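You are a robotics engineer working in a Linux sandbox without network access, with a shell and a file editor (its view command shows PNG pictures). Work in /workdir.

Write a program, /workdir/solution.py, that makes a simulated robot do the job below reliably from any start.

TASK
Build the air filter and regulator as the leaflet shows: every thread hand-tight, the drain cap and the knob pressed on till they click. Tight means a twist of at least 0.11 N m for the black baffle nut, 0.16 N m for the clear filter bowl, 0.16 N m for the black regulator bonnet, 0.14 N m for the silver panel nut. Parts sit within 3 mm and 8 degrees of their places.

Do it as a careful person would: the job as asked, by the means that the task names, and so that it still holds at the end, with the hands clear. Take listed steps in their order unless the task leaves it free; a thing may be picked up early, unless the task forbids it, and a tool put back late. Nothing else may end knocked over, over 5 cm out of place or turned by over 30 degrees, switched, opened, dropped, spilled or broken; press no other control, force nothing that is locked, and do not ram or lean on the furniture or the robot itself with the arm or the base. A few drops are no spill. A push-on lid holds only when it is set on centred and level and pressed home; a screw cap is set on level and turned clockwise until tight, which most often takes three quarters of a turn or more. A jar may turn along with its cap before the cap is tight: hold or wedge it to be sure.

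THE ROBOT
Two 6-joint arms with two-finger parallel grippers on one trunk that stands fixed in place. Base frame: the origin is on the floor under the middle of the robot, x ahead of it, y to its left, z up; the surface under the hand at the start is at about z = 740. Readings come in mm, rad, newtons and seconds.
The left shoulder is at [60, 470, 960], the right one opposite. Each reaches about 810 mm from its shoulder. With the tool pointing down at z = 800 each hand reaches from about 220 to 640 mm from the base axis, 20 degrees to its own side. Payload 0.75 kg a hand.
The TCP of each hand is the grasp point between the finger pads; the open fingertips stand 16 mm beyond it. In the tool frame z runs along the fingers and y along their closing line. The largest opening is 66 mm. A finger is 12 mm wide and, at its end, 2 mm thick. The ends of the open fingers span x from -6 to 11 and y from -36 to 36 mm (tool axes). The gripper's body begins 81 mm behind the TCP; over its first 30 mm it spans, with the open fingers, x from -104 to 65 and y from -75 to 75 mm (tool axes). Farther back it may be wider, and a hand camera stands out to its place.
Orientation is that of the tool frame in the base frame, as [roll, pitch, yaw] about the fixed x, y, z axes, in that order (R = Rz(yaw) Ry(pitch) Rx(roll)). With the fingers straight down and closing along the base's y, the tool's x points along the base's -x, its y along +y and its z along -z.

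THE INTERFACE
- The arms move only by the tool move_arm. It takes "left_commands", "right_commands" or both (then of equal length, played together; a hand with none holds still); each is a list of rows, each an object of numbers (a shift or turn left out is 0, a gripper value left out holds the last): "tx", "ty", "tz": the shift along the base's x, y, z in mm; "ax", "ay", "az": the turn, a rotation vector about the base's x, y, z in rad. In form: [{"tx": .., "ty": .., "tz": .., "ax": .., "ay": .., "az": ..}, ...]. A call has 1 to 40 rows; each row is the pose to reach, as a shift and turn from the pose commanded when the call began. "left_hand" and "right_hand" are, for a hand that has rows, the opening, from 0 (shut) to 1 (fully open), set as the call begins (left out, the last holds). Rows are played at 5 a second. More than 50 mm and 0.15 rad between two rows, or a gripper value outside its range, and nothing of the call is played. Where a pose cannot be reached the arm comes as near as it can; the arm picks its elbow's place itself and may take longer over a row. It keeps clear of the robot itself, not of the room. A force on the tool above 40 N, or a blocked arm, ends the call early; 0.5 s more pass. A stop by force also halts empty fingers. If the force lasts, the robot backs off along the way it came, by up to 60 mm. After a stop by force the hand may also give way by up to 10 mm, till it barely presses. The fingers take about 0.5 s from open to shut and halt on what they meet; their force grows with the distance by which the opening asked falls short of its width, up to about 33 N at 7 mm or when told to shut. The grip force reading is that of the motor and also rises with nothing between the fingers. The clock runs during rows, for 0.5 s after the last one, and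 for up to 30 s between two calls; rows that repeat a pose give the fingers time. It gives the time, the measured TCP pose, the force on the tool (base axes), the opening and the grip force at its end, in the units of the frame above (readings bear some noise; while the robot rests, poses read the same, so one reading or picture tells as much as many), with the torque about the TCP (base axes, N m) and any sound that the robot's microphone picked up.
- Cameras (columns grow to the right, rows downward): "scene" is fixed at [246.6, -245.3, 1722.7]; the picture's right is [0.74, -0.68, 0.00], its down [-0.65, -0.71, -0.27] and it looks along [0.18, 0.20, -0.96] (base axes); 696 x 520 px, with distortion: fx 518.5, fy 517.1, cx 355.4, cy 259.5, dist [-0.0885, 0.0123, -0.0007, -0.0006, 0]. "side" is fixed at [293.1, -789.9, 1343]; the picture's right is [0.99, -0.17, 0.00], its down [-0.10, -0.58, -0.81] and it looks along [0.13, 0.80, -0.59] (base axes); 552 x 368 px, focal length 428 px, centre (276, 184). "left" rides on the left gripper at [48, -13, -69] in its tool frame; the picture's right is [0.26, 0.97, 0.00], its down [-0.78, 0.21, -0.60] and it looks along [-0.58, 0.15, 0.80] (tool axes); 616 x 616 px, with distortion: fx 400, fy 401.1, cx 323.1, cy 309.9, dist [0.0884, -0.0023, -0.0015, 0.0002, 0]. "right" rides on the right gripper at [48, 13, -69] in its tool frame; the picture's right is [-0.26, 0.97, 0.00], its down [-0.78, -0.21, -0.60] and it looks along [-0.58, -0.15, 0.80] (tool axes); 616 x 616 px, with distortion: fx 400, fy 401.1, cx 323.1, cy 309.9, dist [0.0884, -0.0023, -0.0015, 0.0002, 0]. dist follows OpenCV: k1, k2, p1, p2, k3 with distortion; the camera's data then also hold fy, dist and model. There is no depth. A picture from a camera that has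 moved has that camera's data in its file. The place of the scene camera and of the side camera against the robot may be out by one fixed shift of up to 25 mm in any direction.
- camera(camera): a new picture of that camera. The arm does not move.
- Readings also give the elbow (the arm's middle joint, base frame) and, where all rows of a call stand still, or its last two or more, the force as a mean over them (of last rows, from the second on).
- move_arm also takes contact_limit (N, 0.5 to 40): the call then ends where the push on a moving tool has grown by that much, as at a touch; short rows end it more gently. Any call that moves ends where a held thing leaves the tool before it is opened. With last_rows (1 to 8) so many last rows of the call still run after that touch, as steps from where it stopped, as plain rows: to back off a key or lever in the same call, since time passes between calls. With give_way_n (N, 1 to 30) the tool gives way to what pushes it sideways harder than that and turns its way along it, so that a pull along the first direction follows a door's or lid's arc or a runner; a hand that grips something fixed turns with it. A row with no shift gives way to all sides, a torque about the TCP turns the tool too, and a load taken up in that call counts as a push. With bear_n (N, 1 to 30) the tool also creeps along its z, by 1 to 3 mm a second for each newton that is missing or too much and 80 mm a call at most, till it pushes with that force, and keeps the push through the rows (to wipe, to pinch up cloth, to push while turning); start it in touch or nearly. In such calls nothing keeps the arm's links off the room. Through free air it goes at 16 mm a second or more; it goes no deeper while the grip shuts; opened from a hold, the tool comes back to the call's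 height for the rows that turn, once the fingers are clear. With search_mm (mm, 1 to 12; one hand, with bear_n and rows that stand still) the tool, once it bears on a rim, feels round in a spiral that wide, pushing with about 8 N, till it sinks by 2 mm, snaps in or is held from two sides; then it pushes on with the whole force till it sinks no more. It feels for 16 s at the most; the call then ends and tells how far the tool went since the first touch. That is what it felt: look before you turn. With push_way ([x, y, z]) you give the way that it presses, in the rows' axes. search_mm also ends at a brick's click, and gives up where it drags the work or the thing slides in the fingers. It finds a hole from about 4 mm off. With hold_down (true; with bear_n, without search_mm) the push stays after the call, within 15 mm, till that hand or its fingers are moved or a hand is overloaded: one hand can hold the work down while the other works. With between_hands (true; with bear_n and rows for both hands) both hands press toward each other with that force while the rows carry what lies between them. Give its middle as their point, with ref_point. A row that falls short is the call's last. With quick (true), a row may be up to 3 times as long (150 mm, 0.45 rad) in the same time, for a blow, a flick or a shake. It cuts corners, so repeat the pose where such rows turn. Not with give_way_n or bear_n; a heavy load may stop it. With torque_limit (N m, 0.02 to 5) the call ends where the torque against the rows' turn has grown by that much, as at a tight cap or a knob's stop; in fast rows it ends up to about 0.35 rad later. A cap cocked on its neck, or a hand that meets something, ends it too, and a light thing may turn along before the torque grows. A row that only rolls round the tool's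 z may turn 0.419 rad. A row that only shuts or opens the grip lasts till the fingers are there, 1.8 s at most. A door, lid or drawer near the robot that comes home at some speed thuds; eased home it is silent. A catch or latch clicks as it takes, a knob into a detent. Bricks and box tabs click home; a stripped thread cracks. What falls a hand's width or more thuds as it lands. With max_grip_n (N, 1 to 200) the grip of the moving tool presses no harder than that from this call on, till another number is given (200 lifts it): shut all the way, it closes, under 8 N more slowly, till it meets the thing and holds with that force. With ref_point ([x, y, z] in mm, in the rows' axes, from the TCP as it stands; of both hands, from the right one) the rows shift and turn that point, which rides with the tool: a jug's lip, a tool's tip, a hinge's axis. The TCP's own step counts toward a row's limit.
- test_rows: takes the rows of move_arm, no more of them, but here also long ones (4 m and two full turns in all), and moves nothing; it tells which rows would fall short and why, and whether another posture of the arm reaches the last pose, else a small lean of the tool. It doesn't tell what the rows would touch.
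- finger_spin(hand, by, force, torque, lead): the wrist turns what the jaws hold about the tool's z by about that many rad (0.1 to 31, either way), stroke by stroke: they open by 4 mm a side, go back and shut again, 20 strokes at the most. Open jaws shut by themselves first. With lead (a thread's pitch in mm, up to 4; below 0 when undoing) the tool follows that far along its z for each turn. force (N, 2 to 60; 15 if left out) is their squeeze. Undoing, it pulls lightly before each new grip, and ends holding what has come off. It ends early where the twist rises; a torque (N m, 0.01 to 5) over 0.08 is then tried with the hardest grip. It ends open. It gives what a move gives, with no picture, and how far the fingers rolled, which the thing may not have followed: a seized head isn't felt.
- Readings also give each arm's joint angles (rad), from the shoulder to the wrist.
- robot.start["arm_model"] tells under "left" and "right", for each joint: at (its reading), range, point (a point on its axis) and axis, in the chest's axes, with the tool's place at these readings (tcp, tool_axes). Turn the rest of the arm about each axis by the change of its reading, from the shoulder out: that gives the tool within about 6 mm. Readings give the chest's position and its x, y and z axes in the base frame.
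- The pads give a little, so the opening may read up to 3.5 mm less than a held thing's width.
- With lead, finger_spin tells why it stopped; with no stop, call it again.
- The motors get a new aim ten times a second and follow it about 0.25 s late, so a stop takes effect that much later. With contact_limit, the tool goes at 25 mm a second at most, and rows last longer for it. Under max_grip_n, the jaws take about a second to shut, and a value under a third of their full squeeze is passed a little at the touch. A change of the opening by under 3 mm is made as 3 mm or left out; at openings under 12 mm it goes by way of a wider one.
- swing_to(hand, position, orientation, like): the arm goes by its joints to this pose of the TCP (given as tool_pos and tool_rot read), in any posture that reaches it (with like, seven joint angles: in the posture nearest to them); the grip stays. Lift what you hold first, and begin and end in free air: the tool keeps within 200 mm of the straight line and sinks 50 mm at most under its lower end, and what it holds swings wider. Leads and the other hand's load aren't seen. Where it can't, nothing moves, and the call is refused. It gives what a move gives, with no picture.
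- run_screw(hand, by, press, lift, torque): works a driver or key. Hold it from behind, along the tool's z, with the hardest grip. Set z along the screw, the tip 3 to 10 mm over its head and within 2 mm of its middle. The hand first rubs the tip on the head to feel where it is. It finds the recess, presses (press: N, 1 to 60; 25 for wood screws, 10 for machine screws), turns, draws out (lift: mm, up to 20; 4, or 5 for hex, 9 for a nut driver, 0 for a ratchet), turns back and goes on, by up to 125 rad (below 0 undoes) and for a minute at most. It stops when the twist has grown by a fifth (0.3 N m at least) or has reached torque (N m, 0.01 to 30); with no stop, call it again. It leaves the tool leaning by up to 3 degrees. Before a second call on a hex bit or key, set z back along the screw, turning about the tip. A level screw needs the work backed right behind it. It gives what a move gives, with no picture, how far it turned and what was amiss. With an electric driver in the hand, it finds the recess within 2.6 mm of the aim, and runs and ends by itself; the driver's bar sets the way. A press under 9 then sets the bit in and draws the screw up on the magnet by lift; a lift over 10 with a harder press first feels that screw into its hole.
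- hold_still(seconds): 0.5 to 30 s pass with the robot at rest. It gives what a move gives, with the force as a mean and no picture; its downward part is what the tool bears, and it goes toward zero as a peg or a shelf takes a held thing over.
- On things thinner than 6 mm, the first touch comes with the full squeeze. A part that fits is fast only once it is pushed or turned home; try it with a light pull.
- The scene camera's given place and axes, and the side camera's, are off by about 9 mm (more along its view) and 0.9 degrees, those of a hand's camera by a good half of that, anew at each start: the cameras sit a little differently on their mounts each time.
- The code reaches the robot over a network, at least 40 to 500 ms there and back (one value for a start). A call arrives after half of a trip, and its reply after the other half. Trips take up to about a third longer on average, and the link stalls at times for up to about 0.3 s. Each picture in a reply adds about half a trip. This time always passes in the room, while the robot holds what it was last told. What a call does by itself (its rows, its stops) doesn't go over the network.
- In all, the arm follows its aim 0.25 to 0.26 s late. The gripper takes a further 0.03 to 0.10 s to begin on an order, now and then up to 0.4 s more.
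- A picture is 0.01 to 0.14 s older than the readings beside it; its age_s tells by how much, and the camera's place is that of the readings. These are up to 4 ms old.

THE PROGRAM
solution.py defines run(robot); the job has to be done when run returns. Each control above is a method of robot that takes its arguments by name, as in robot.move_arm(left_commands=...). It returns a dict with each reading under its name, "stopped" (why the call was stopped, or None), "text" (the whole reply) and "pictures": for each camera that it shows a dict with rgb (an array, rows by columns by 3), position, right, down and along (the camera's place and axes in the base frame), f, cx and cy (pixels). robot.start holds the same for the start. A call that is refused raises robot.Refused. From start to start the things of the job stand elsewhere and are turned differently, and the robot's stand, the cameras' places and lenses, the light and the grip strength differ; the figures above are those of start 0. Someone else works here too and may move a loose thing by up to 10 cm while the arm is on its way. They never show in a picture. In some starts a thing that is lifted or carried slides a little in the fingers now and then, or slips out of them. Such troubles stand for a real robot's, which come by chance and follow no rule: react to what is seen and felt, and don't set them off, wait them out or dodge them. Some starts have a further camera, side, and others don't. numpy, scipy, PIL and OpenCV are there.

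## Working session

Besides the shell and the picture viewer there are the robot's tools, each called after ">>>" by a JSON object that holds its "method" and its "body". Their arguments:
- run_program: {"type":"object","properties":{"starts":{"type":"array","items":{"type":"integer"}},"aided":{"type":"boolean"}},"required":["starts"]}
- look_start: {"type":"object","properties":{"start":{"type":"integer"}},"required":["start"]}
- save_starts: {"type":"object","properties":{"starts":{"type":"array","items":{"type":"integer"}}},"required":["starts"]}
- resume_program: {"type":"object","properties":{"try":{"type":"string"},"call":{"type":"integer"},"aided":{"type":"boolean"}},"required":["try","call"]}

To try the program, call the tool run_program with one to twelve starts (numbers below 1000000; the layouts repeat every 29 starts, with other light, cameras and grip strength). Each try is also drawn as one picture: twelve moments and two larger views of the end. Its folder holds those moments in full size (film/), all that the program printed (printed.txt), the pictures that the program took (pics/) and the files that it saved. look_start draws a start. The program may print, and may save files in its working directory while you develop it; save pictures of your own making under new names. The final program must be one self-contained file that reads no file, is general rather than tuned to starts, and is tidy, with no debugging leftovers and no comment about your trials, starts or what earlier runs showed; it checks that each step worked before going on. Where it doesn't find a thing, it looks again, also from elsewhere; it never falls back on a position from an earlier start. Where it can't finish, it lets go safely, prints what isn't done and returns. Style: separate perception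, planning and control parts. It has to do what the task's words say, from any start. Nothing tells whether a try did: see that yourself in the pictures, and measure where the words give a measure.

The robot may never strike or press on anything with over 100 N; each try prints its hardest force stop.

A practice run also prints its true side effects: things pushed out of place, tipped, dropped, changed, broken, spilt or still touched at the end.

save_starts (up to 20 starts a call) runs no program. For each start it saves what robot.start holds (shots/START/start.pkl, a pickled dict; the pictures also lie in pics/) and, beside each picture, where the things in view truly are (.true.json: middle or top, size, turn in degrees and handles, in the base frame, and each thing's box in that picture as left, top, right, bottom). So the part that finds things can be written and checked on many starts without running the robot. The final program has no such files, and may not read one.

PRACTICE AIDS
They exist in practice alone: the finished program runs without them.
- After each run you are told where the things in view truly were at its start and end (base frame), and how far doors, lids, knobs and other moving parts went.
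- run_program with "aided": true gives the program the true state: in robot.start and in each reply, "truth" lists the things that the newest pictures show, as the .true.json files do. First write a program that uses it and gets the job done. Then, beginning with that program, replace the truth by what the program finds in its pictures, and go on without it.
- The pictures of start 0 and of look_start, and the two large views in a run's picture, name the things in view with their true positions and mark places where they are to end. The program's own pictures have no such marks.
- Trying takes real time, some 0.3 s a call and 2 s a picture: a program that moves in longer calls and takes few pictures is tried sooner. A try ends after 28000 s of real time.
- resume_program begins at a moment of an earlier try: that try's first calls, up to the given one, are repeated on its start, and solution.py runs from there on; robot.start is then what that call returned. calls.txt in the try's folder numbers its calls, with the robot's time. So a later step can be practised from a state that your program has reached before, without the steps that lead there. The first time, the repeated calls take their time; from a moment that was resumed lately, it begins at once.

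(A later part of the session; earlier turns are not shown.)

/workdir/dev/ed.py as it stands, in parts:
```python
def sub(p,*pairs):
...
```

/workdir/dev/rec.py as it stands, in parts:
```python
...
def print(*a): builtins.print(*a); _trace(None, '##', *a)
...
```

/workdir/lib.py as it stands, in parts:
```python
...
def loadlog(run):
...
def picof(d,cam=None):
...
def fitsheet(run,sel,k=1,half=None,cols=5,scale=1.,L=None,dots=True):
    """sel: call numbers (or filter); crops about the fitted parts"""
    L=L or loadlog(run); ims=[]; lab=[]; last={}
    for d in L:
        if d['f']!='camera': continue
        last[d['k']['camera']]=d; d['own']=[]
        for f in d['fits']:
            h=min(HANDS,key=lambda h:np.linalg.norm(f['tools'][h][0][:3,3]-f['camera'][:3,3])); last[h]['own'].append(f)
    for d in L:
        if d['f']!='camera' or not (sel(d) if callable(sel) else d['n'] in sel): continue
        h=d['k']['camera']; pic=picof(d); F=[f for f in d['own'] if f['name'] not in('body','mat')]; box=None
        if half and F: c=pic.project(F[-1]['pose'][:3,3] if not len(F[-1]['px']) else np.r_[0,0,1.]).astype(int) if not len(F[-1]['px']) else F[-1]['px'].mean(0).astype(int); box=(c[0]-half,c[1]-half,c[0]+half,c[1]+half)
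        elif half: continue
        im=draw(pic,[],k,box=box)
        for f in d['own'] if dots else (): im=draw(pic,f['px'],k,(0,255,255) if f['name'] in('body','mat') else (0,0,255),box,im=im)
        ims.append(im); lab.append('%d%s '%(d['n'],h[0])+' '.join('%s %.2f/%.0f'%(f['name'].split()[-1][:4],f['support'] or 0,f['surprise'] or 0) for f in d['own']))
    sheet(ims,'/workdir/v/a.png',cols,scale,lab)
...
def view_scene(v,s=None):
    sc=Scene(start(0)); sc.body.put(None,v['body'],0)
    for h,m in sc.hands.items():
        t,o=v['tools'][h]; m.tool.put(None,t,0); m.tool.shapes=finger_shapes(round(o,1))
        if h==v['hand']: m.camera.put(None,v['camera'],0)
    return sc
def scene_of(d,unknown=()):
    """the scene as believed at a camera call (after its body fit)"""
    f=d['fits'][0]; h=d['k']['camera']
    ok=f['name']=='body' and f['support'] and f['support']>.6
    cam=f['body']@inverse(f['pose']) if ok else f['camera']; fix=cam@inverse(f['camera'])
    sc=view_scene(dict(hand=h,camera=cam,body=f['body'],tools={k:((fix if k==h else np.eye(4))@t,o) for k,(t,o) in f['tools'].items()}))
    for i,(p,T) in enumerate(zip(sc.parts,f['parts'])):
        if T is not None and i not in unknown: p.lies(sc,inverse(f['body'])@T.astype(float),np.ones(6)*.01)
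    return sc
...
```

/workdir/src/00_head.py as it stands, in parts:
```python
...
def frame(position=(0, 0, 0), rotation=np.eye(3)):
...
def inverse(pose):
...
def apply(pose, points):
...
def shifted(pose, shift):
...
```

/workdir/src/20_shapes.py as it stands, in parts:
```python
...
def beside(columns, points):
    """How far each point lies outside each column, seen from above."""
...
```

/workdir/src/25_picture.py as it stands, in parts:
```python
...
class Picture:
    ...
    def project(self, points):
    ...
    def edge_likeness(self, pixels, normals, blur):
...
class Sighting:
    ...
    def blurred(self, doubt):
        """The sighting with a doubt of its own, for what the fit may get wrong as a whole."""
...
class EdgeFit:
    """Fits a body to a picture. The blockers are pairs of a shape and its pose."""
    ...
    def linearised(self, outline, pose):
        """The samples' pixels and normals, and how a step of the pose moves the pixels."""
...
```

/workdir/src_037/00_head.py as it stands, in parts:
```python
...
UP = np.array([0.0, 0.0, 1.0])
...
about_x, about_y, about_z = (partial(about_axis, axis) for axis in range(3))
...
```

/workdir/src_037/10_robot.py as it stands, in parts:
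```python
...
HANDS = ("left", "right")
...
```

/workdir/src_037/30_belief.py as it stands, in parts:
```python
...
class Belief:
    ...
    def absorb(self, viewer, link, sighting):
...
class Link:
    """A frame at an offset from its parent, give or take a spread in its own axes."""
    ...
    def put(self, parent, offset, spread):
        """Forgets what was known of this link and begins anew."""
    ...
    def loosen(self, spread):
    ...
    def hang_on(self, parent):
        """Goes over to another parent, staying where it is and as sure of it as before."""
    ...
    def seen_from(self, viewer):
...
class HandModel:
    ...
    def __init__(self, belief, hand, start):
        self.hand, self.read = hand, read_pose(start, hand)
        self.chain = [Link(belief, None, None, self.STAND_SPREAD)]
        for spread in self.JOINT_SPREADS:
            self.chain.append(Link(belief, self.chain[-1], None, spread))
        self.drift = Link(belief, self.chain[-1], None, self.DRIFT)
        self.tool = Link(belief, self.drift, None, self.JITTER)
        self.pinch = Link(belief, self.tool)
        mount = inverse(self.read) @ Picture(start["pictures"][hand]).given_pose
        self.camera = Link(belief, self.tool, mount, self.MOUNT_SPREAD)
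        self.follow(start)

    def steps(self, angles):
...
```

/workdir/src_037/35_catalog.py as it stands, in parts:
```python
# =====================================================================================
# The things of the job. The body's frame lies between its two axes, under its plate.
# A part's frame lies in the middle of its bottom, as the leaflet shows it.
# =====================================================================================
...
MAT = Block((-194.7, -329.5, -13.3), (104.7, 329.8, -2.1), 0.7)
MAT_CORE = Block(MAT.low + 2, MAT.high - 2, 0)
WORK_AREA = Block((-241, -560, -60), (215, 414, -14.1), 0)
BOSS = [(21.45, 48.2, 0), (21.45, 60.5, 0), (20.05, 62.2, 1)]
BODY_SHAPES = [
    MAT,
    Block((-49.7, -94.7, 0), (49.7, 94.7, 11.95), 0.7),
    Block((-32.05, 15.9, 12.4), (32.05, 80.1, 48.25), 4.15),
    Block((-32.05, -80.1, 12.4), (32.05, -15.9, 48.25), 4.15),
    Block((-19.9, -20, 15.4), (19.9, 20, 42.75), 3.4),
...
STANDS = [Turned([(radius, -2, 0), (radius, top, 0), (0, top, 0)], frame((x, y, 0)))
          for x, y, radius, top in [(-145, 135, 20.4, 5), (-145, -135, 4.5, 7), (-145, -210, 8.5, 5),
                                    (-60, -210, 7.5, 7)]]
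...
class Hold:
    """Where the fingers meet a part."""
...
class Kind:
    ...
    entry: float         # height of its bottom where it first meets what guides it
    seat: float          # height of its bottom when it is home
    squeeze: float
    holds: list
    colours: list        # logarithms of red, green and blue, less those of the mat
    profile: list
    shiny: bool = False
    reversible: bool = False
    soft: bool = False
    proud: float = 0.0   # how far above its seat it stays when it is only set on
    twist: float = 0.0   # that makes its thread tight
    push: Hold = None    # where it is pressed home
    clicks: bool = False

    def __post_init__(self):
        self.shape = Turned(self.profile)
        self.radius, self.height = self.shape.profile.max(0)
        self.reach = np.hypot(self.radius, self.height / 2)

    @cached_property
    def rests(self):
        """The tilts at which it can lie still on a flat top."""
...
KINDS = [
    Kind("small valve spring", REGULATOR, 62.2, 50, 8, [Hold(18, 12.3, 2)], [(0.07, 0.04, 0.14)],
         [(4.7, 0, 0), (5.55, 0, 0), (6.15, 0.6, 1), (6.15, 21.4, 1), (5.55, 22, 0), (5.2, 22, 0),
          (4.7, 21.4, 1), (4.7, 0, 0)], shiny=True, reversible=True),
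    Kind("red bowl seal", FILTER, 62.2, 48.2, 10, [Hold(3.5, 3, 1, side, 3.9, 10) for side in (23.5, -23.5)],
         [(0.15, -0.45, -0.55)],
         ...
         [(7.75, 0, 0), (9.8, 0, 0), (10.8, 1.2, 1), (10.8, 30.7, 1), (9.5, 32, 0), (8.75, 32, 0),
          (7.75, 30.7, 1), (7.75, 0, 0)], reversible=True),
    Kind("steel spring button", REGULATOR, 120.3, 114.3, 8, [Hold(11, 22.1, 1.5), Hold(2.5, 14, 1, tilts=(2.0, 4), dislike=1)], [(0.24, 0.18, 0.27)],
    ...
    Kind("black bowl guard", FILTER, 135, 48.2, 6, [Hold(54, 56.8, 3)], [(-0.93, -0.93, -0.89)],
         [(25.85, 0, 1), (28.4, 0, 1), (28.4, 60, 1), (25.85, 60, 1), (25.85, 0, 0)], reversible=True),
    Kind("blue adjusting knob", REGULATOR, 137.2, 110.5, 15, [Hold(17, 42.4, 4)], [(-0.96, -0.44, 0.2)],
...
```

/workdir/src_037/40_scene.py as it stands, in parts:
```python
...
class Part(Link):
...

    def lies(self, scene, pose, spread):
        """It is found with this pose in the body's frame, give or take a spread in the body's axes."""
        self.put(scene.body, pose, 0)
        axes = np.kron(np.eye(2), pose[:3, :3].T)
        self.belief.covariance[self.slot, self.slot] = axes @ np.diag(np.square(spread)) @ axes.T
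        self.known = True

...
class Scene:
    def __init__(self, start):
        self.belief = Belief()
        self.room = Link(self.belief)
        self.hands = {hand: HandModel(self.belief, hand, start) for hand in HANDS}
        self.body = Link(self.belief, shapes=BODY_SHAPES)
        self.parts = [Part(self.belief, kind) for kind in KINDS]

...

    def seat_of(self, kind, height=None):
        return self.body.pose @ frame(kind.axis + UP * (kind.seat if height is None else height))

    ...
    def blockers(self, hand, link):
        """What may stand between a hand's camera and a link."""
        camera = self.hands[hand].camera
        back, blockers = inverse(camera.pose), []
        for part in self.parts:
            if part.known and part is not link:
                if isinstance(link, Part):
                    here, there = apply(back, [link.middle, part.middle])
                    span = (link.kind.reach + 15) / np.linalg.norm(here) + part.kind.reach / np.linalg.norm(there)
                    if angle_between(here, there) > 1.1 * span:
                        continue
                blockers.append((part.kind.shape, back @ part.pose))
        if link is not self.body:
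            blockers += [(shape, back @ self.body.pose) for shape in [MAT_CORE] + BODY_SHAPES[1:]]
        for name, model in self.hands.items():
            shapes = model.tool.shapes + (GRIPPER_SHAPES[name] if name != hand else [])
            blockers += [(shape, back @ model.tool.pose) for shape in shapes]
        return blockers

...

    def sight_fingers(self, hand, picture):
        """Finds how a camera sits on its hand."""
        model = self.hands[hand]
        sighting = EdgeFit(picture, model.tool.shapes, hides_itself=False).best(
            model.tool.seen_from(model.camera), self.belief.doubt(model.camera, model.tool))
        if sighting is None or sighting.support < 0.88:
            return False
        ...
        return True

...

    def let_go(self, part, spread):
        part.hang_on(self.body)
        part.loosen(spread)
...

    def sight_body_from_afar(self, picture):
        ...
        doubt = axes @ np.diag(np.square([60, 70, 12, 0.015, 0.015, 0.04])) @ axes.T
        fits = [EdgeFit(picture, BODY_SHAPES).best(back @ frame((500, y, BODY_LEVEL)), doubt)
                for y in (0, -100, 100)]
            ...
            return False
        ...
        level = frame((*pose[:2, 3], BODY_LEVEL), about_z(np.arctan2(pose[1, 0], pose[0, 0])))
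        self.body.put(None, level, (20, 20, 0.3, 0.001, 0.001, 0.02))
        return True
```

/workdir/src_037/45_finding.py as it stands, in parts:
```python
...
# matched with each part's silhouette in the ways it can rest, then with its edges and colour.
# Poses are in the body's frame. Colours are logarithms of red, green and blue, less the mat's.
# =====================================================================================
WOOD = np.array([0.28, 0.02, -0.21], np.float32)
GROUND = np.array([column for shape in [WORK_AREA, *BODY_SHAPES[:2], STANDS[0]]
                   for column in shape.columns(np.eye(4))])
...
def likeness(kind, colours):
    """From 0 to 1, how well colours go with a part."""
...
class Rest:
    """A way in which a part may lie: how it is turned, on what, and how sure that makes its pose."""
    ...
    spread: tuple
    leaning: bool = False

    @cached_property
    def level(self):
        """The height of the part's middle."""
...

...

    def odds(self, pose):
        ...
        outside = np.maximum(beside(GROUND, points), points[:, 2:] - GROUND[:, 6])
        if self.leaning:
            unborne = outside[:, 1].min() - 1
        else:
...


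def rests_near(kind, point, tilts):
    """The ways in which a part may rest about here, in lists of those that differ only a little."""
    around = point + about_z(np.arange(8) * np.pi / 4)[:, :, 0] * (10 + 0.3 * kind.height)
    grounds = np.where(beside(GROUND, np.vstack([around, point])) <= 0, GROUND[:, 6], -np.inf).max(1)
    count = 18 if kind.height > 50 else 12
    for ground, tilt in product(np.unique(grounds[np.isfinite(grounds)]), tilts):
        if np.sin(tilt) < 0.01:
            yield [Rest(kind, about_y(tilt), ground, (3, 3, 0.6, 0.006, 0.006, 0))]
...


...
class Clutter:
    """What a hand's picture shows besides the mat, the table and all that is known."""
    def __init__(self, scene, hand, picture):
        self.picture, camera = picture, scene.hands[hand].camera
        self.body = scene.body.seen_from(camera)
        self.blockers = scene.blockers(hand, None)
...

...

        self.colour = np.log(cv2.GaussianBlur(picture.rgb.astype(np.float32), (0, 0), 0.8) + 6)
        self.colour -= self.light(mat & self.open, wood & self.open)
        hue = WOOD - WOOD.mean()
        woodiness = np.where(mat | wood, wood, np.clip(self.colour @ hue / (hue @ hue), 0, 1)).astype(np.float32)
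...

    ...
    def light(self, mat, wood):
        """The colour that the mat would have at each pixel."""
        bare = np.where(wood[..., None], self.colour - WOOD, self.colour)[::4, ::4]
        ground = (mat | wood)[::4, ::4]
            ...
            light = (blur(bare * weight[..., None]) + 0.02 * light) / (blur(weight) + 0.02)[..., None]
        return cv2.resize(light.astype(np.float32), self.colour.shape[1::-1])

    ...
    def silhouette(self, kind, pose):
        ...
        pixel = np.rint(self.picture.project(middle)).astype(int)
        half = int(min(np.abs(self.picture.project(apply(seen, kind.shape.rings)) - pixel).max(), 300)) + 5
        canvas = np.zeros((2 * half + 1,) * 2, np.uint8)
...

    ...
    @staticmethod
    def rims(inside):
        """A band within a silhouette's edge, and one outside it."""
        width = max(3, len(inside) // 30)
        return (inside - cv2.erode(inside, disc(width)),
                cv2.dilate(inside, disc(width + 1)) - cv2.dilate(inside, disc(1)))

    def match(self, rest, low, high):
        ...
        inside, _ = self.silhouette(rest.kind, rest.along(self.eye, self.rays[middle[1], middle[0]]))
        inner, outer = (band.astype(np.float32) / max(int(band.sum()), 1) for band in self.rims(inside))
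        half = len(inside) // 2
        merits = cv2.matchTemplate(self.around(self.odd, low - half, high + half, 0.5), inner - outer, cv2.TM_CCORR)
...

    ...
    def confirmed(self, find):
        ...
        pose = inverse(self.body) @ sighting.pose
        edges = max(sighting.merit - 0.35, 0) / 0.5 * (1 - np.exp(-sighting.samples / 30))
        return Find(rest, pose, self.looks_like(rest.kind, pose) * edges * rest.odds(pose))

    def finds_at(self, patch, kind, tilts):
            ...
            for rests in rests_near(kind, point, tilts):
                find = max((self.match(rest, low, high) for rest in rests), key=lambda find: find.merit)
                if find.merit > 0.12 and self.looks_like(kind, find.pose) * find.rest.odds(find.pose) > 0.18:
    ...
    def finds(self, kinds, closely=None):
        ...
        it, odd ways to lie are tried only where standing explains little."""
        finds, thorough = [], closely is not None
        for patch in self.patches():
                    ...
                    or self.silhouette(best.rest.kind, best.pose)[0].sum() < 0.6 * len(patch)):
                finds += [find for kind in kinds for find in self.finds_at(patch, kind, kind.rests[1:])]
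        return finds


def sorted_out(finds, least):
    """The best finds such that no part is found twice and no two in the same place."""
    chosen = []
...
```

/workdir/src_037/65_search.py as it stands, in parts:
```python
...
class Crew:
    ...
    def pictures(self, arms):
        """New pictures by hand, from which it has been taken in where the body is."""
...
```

View /workdir/v/a.png

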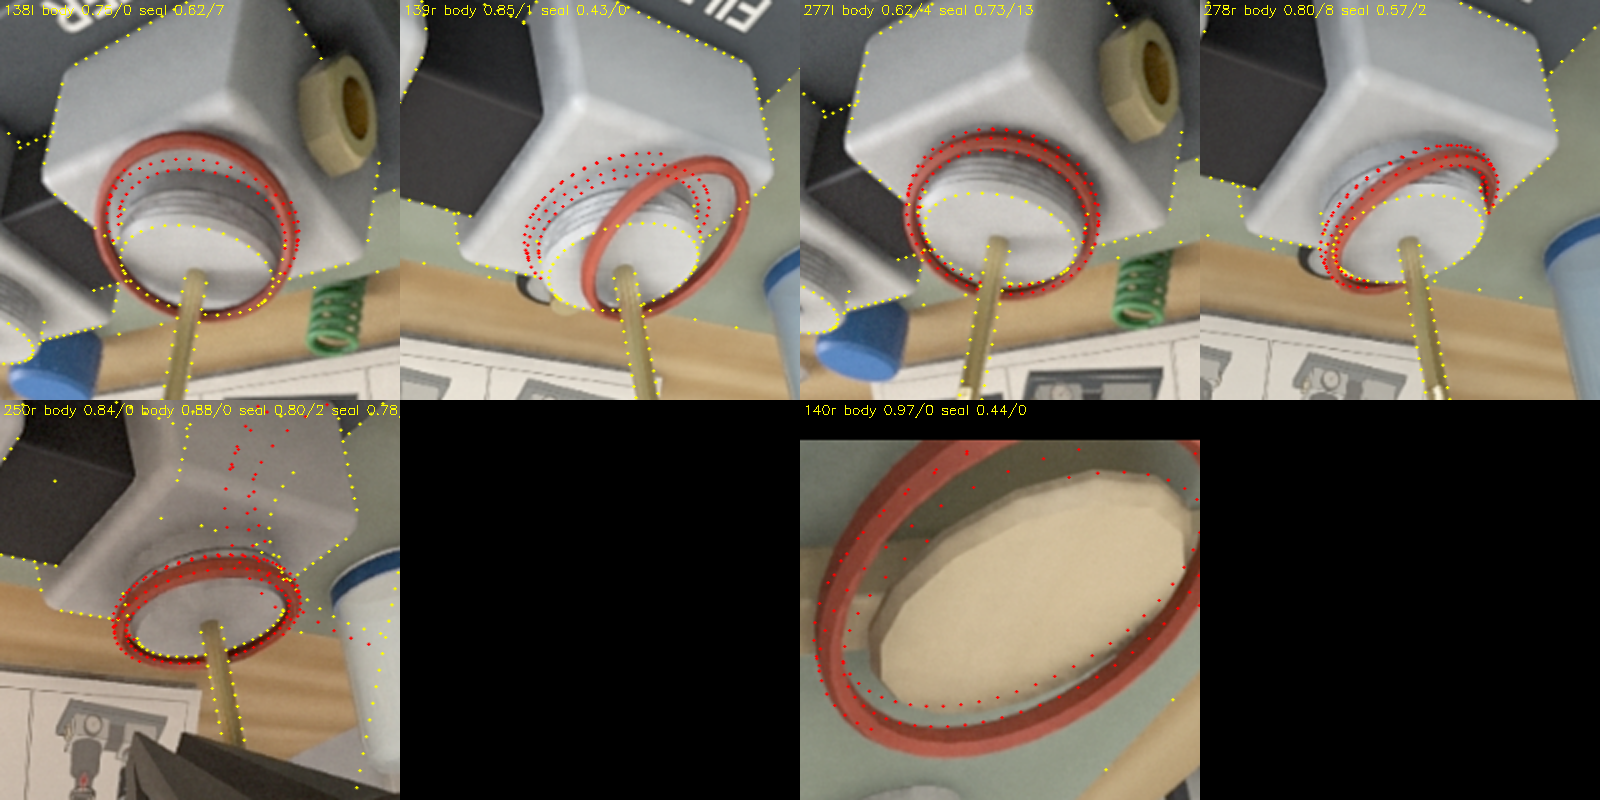

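```bash
cd /workdir && python3 - <<'EOF'
exec(open('dev/ed.py').read())
sub('src/35_catalog.py',('''# The things of the job. The body's frame lies between its two axes, under its plate.
# A part's frame lies in the middle of its bottom, as the leaflet shows it.''','''# The things of the job. The body's frame lies between its two axes, under its plate, and the
# mat's where the body first stands. A part's lies in the middle of its bottom, as it is built in.'''),
('''BODY_SHAPES = [
    MAT,
''','''BODY_SHAPES = [
'''),('''    soft: bool = False
''','''    soft: bool = False
    crisp: float = 1.0   # how well its edges show
    drop: float = 0.0    # how far it has to fall, since the fingers cannot follow
'''),('''(4.7, 21.4, 1), (4.7, 0, 0)], shiny=True, reversible=True),''','''(4.7, 21.4, 1), (4.7, 0, 0)], shiny=True, reversible=True, crisp=0.9),'''),
('''(7.75, 30.7, 1), (7.75, 0, 0)], reversible=True),''','''(7.75, 30.7, 1), (7.75, 0, 0)], reversible=True, crisp=0.75),'''),
("Hold(3.5, 3, 1, side, 3.9, 10)","Hold(2.8, 3, 1, side, 3.9, 10)"),
('''(25.85, 60, 1), (25.85, 0, 0)], reversible=True),''','''(25.85, 60, 1), (25.85, 0, 0)], reversible=True, drop=18),'''))
sub('src/30_belief.py',('''        self.camera = Link(belief, self.tool, mount, self.MOUNT_SPREAD)
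''','''        self.camera = Link(belief, self.tool, mount, self.MOUNT_SPREAD)
        self.mat_colour = np.full(3, 4.8)
'''))
sub('src/40_scene.py',('''    def lies(self, scene, pose, spread):
        """It is found with this pose in the body's frame, give or take a spread in the body's axes."""
        self.put(scene.body, pose, 0)''','''    def lies(self, parent, pose, spread):
        """It is found with this pose on the mat or the body, give or take a spread in their axes."""
        self.put(parent, pose, 0)'''),
('''        self.room = Link(self.belief)
''',''),
('''        self.body = Link(self.belief, shapes=BODY_SHAPES)
''','''        self.mat = Link(self.belief, shapes=[MAT])
        self.body = Link(self.belief, self.mat, None, (0.4, 0.4, 0.2, 0.001, 0.001, 0.002), BODY_SHAPES)
'''),
('''    def seat_of(self, kind, height=None):''','''    def jolt(self, shift):
        """The body stands loose on the mat, and may have been pushed about this far."""
        self.body.loosen(shift * np.array([1, 1, 0, 0, 0, 0.01]))

    def seat_of(self, kind, height=None):'''),
('''        if link is not self.body:
            blockers += [(shape, back @ self.body.pose) for shape in [MAT_CORE] + BODY_SHAPES[1:]]
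''','''        if link is not self.mat:
            blockers.append((MAT_CORE, back @ self.mat.pose))
        if link is not self.body:
            blockers += [(shape, back @ self.body.pose) for shape in BODY_SHAPES]
'''),
('''        camera = self.hands[hand].camera
        fit = EdgeFit(picture, link.shapes, self.blockers(hand, link))
        return fit.best(link.seen_from(camera), self.belief.doubt(camera, link))
''','''        """Where a picture shows a link. How far away a part is, its size tells only roughly."""
        camera = self.hands[hand].camera
        expected, doubt = link.seen_from(camera), self.belief.doubt(camera, link)
        fit = EdgeFit(picture, link.shapes, self.blockers(hand, link))
        if not isinstance(link, Part):
            return fit.best(expected, doubt)
        ray = np.r_[apply(expected, UP * link.kind.height / 2), 0, 0, 0]
        blur = np.outer(ray, ray) * 0.02 ** 2 + np.diag(np.repeat([0.15, 0.08 / link.kind.reach], 3) ** 2)
        fit.sample_gap = np.clip(35 * link.kind.reach / np.linalg.norm(ray), 2.5, 5)
        sighting = fit.best(expected, doubt + blur)
        return sighting and replace(sighting.blurred(blur), support=sighting.support / link.kind.crisp)

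    def colour_fits(self, hand, picture, part):
        """The share of a part's visible surface that has its colour in a picture."""
        model = self.hands[hand]
        colours = EdgeFit(picture, part.shapes, self.blockers(hand, part)).colours(part.seen_from(model.camera))
        return np.sum(likeness(part.kind, colours - model.mat_colour) > 0.2) / max(len(colours), 1)
'''),
('''    def sight_fingers(self, hand, picture):''','''    def confirms(self, pictures, part):
        """Takes in a part and says whether all pictures that should show it do so, in its colour."""
        shown = []
        for hand, picture in pictures.items():
            sighting = self.fit(hand, picture, part)
            if sighting is not None:
                clear = sighting.support > 0.5 and sighting.surprise < 30
                if clear:
                    self.belief.absorb(self.hands[hand].camera, part, sighting)
                shown.append(clear and self.colour_fits(hand, picture, part) > 0.25)
        return bool(shown) and all(shown)

    def sight_fingers(self, hand, picture):'''),
('''    def let_go(self, part, spread):
        part.hang_on(self.body)''','''    def let_go(self, part, spread):
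        part.hang_on(self.mat)'''),
("EdgeFit(picture, BODY_SHAPES).best","EdgeFit(picture, [MAT] + BODY_SHAPES).best"),
("self.body.put(None, level,","self.mat.put(None, level,"))

sub('src/45_finding.py',("# Poses are in the body's frame.","# Poses are in the mat's frame."),
("[WORK_AREA, *BODY_SHAPES[:2], STANDS[0]]","[WORK_AREA, MAT, BODY_SHAPES[0], STANDS[0]]"),
('''    leaning: bool = False

    @cached''','''    leaning: bool = False
    askew: bool = False

    @cached'''),
('''        if self.leaning:
            unborne''','''        if self.askew:
            return 0.65 * np.exp(-(max(-outside.min() - 1.5, 0) / 5) ** 2)
        if self.leaning:
            unborne'''),
('''def rests_near(kind, point, tilts):
    """The ways in which a part may rest about here, in lists of those that differ only a little."""
''','''def rotations_at(tilt, step):
    """Rotations with this tilt whose axes are about a step apart."""
    return about_z(np.linspace(0, 2 * np.pi, int(2 * np.pi * np.sin(tilt) / step) + 1, False)) @ about_y(tilt)


def all_tilts(kind):
    return np.radians(np.arange(0, 91 if kind.reversible else 181, 18))


def rests_near(kind, point, tilts):
    """The ways in which a part may rest about here at these tilts, or with None propped up
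    anyhow, in lists of those that differ only a little."""
'''),
('''    count = 18 if kind.height > 50 else 12
    for ground, tilt in product(np.unique(grounds[np.isfinite(grounds)]), tilts):
''','''    grounds = np.unique(grounds[np.isfinite(grounds)])
    if tilts is None:
        for ground, tilt in product(grounds, all_tilts(kind)):
            yield [Rest(kind, rotation, ground, (3, 3, 2, 0.15, 0.15, 0.15), askew=True)
                   for rotation in rotations_at(tilt, 0.4)]
        return
    count = 24 if kind.height > 50 else 12
    for ground, tilt in product(grounds, tilts):
'''),
("self.body = scene.body.seen_from(camera)","self.body = scene.mat.seen_from(camera)"),
('''        self.colour = np.log(cv2.GaussianBlur(picture.rgb.astype(np.float32), (0, 0), 0.8) + 6)
        self.colour -= self.light(mat & self.open, wood & self.open)
''','''        light = self.light(mat & self.open, wood & self.open)
        self.colour, self.mat_colour = picture.colours - light, np.median(light, axis=(0, 1))
'''),
("np.where(wood[..., None], self.colour - WOOD, self.colour)[::4, ::4]","(self.picture.colours - wood[..., None] * WOOD)[::4, ::4]"),
("self.colour.shape[1::-1])","mat.shape[::-1])"),
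('''    def rims(inside):
        """A band within a silhouette's edge, and one outside it."""
        width = max(3, len(inside) // 30)
''','''    def rims(inside, fineness=30):
        """A band within a silhouette's edge, and one outside it."""
        width = max(3, len(inside) // fineness)
'''),
("for band in self.rims(inside))\n        half","for band in self.rims(inside, 16))\n        half"),
("- pixel).max(), 300)) + 5","- pixel).max() * 1.1, 330)) + 4"),
('''                finds += [find for kind in kinds for find in self.finds_at(patch, kind, kind.rests[1:])]
        return finds
''','''                finds += [find for kind in kinds for find in self.finds_at(patch, kind, kind.rests[1:])]
            near.append(patch)
        if thorough and len(kinds) == 1 and not any(find.merit > 0.45 for find in finds):
            finds += [find for patch in near for find in self.finds_at(patch, kinds[0], None)]
        return finds
'''),("finds, thorough = [], closely is not None","finds, near, thorough = [], [], closely is not None"),
("edges = max(sighting.merit - 0.35, 0)","edges = max(sighting.merit / np.sqrt(rest.kind.crisp) - 0.35, 0)"))
s=open('src/45_finding.py').read().replace('self.body','self.mat')
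s+='''

class Hunt:
    """Finds a part in any pose on or about the body, where two pictures agree on its edges and colour."""

    CELL = 36
    GRID = np.array(list(product(np.linspace(-CELL / 2, CELL / 2, 13), repeat=3)))

    def __init__(self, scene, part, pictures):
        self.scene, self.part, self.kind, self.pictures = scene, part, part.kind, pictures
        self.bodies = {hand: scene.body.seen_from(scene.hands[hand].camera) for hand in pictures}
        self.alike = {hand: cv2.GaussianBlur(np.minimum(2 * likeness(
            self.kind, picture.colours - scene.hands[hand].mat_colour), 1), (0, 0), 1.5)
            for hand, picture in pictures.items()}

    def promise(self, hand, pose, shifts):
        """How much a picture speaks for a pose that is moved by each of these shifts."""
        picture, seen = self.pictures[hand], self.bodies[hand] @ pose
        fit = EdgeFit(picture, [self.kind.shape])
        outline = fit.outline(seen)
        if len(outline) < fit.FEWEST_SAMPLES:
            return np.zeros(len(shifts))
        pixels, normals, _ = fit.linearised(outline[::len(outline) // 70 + 1], seen)
        middle = apply(seen, UP * self.kind.height / 2)
        moves = (picture.project(middle + shifts @ self.bodies[hand][:3, :3].T) - picture.project(middle))[:, None]
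        surface = (picture.project(apply(seen, self.kind.shape.surface[::7])) + moves).astype(np.float32)
        colour = cv2.remap(self.alike[hand], surface[..., 0], surface[..., 1], cv2.INTER_NEAREST).mean(1)
        return picture.edge_likeness(pixels + moves, normals, 3).mean(1) * np.minimum(colour, 0.6)

    def leads(self, middle):
        """The best place in a cell for each way that the part may be turned."""
        for rotation in np.vstack([rotations_at(tilt, 0.33) for tilt in all_tilts(self.kind)]):
            pose = frame(middle - rotation[:, 2] * self.kind.height / 2, rotation)
            promise = np.prod([self.promise(hand, pose, self.GRID) for hand in self.pictures], 0)
            yield promise.max(), shifted(pose, self.GRID[promise.argmax()])

    def fitted(self, pose):
        """The pose fitted to each picture in turn, and how well the worst bears it out."""
        merits, doubt = {}, np.diag(np.repeat([2.5, 0.13], 3) ** 2)
        for hand, picture in 2 * list(self.pictures.items()):
            body, axes = self.bodies[hand], np.kron(np.eye(2), self.bodies[hand][:3, :3])
            self.part.lies(self.scene.body, pose, np.zeros(6))
            fit = EdgeFit(picture, [self.kind.shape], self.scene.blockers(hand, self.part), sample_gap=3)
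            sighting = fit.best(body @ pose, axes @ doubt @ axes.T)
            if sighting is None:
                return 0.0, pose
            pose = inverse(body) @ sighting.pose
            doubt = np.linalg.inv(np.linalg.inv(doubt) + 0.3 * axes.T @ sighting.information @ axes)
            merits[hand] = (sighting.merit / self.kind.crisp * (1 - np.exp(-sighting.samples / 20))
                            * min(2 * self.scene.colour_fits(hand, picture, self.part), 1))
        return min(merits.values()), pose

    def best(self, cells):
        """The best merit and pose, in the body's frame, of the part with its middle in one of these cells."""
        leads = sorted((lead for cell in cells for lead in self.leads(cell)), key=lambda lead: -lead[0])
        return max((self.fitted(pose) for _, pose in leads[:6 + len(cells)]), key=lambda fit: fit[0])

    @classmethod
    def cells_over(cls, kind):
        low = kind.seat + kind.height / 2 - 4
        return [kind.axis + UP * (height + cls.CELL / 2)
                for height in np.arange(low, kind.entry + kind.reach, cls.CELL)]

    @classmethod
    def cells_on_body(cls, kind):
        """Those in which a part may rest on the plate or a block, or lean on them."""
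        columns = np.array([column for shape in BODY_SHAPES[:4] for column in shape.columns(np.eye(4))])
        spots = cls.CELL * np.array(list(product(np.arange(-1.5, 2), np.arange(-2.5, 3), [0])))
        return [spot + UP * (top + max(kind.radius, 14)) for spot, gaps in zip(spots, beside(columns, spots))
                for top, near in ((columns[0, 6], gaps[1:3].min() > -8), (columns[1, 6], gaps[1:].min() < 12)) if near]
'''
open('src/45_finding.py','w').write(s)
sub('lib.py',("sc.body.put(None,v['body'],0)","sc.mat.put(None,v.get('mat',v['body']),0); sc.body.put(sc.mat,inverse(sc.mat.pose)@v['body'],0)"),("p.lies(sc,inverse","p.lies(sc.body,inverse"),
("h=min(HANDS,key=lambda h:np.linalg.norm(f['tools'][h][0][:3,3]-f['camera'][:3,3]))","h=hand_of(f)"))
open('lib.py','a').write('''def hand_of(f): return min(HANDS,key=lambda h:np.linalg.norm(apply(f['tools'][h][0],[48,0,-69])-f['camera'][:3,3]))
def mat_colours(L):
    M={}
    for d in L[:14]:
        if d['f']=='camera' and d['k']['camera']!='scene' and d['k']['camera'] not in M: M[d['k']['camera']]=Clutter(scene_of(d),d['k']['camera'],picof(d)).mat_colour
    return M
def pair_scene(L,n,M):
    """scene and pictures of the two camera calls ending at n"""
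    D={d['n']:d for d in L}; F=D[n]['fits']; f=F[-1]
    sc=view_scene(dict(hand=None,body=f['body'],mat=f.get('mat',f['body']),tools=f['tools']))
    for g in F:
        sc.hands[hand_of(g)].camera.put(None,g['camera'] if g['name']!='body' else g['body']@inverse(g['pose']),0)
    for p,T in zip(sc.parts,f['parts']):
        if T is not None: p.lies(sc.body,inverse(f['body'])@T.astype(float),np.ones(6)*.01)
    for h in HANDS: sc.hands[h].mat_colour=M[h]
    return sc,{D[k]['k']['camera']:picof(D[k]) for k in (n-1,n)}
''')
EOF
cat > dev/hunt.py <<'EOF'
exec(open('lib.py').read())
np.set_printoptions(precision=1)
for s,cases in ((20,((139,1),(278,1),(133,0))),(6,((208,0),(250,1),(336,2),(383,3),(424,4),(534,6),(577,7),(843,8),(888,9),(208,2),(336,4),(250,3),(843,9),(492,7),(888,12)))):
    L=loadlog('037_start%d'%s); M=mat_colours(L)
    for n,i in cases:
        sc,P=pair_scene(L,n,M); p=sc.parts[i]; t=time.time(); H=Hunt(sc,p,P); m,T=H.best(Hunt.cells_over(p.kind))
        print(s,n,p.kind.name,'%.2f'%m,T[:3,3]-p.kind.axis-UP*p.kind.seat,T[:3,2].round(2).tolist(),'%.1fs'%(time.time()-t))
print(len(Hunt.cells_on_body(KINDS[0])))
EOF
python3 - < dev/hunt.py
```

```text
20 139 red bowl seal 0.74 [-9.4  6.4  9.1] [-0.31, 0.22, 0.93] 3.3s
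20 278 red bowl seal 0.76 [-1.2  0.4  7.7] [-0.19, 0.26, 0.95] 3.2s
20 133 small valve spring 0.77 [16.7 -1.1  7.2] [-0.83, 0.1, 0.56] 1.6s
6 208 small valve spring 0.64 [13.5  7.9  8.2] [-0.76, -0.45, 0.48] 1.8s
6 250 red bowl seal 0.79 [-0.4 -1.  10.1] [-0.03, -0.07, 1.0] 2.8s
6 336 brass poppet 0.74 [-0.1 -0.2 -0.2] [-0.02, 0.0, 1.0] 2.9s
6 383 white swirl vane 0.78 [ 0.2  0.2 -0.2] [0.01, 0.0, 1.0] 3.0s
6 424 white valve seat 0.80 [-0.6  0.7 22. ] [0.01, 0.0, -1.0] 4.0s
6 534 black diaphragm 0.71 [-2.   1.3  0.3] [-0.0, -0.0, 1.0] 3.2s
6 577 black baffle nut 0.63 [ 0.  -0.1  5.7] [0.0, 0.01, 1.0] 2.8s
6 843 green main spring 0.86 [-0.9  0.2 -1.2] [-0.0, 0.0, 1.0] 2.2s
6 888 steel spring button 0.56 [-1.4  0.2 20.4] [-0.01, 0.0, -1.0] 3.0s
6 208 brass poppet 0.42 [17.6 27.2 41.2] [-0.9, -0.31, 0.29] 3.1s
6 336 white valve seat 0.40 [ 7.7 16.7 60.2] [0.64, -0.65, -0.42] 4.3s
6 250 white swirl vane 0.52 [  6.1 -20.5  20.9] [0.44, -0.0, 0.9] 3.5s
6 843 steel spring button 0.43 [22.7  7.8 29.8] [-0.33, 0.02, -0.94] 2.8s
6 492 black baffle nut 0.06 [12.6 10.  43. ] [-0.78, 0.11, -0.61] 2.4s
6 888 silver panel nut 0.40 [14.8 -0.6 11.7] [0.59, 0.03, 0.81] 3.9s
32
```

```bash
cd /workdir && wc -l src/*.py
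```

```text
   103 src/00_head.py
    67 src/10_robot.py
   222 src/20_shapes.py
   212 src/25_picture.py
   155 src/30_belief.py
   138 src/35_catalog.py
   159 src/40_scene.py
   365 src/45_finding.py
   300 src/50_planning.py
   130 src/60_control.py
    84 src/65_search.py
   240 src/70_handling.py
   144 src/80_job.py
  2319 total
```

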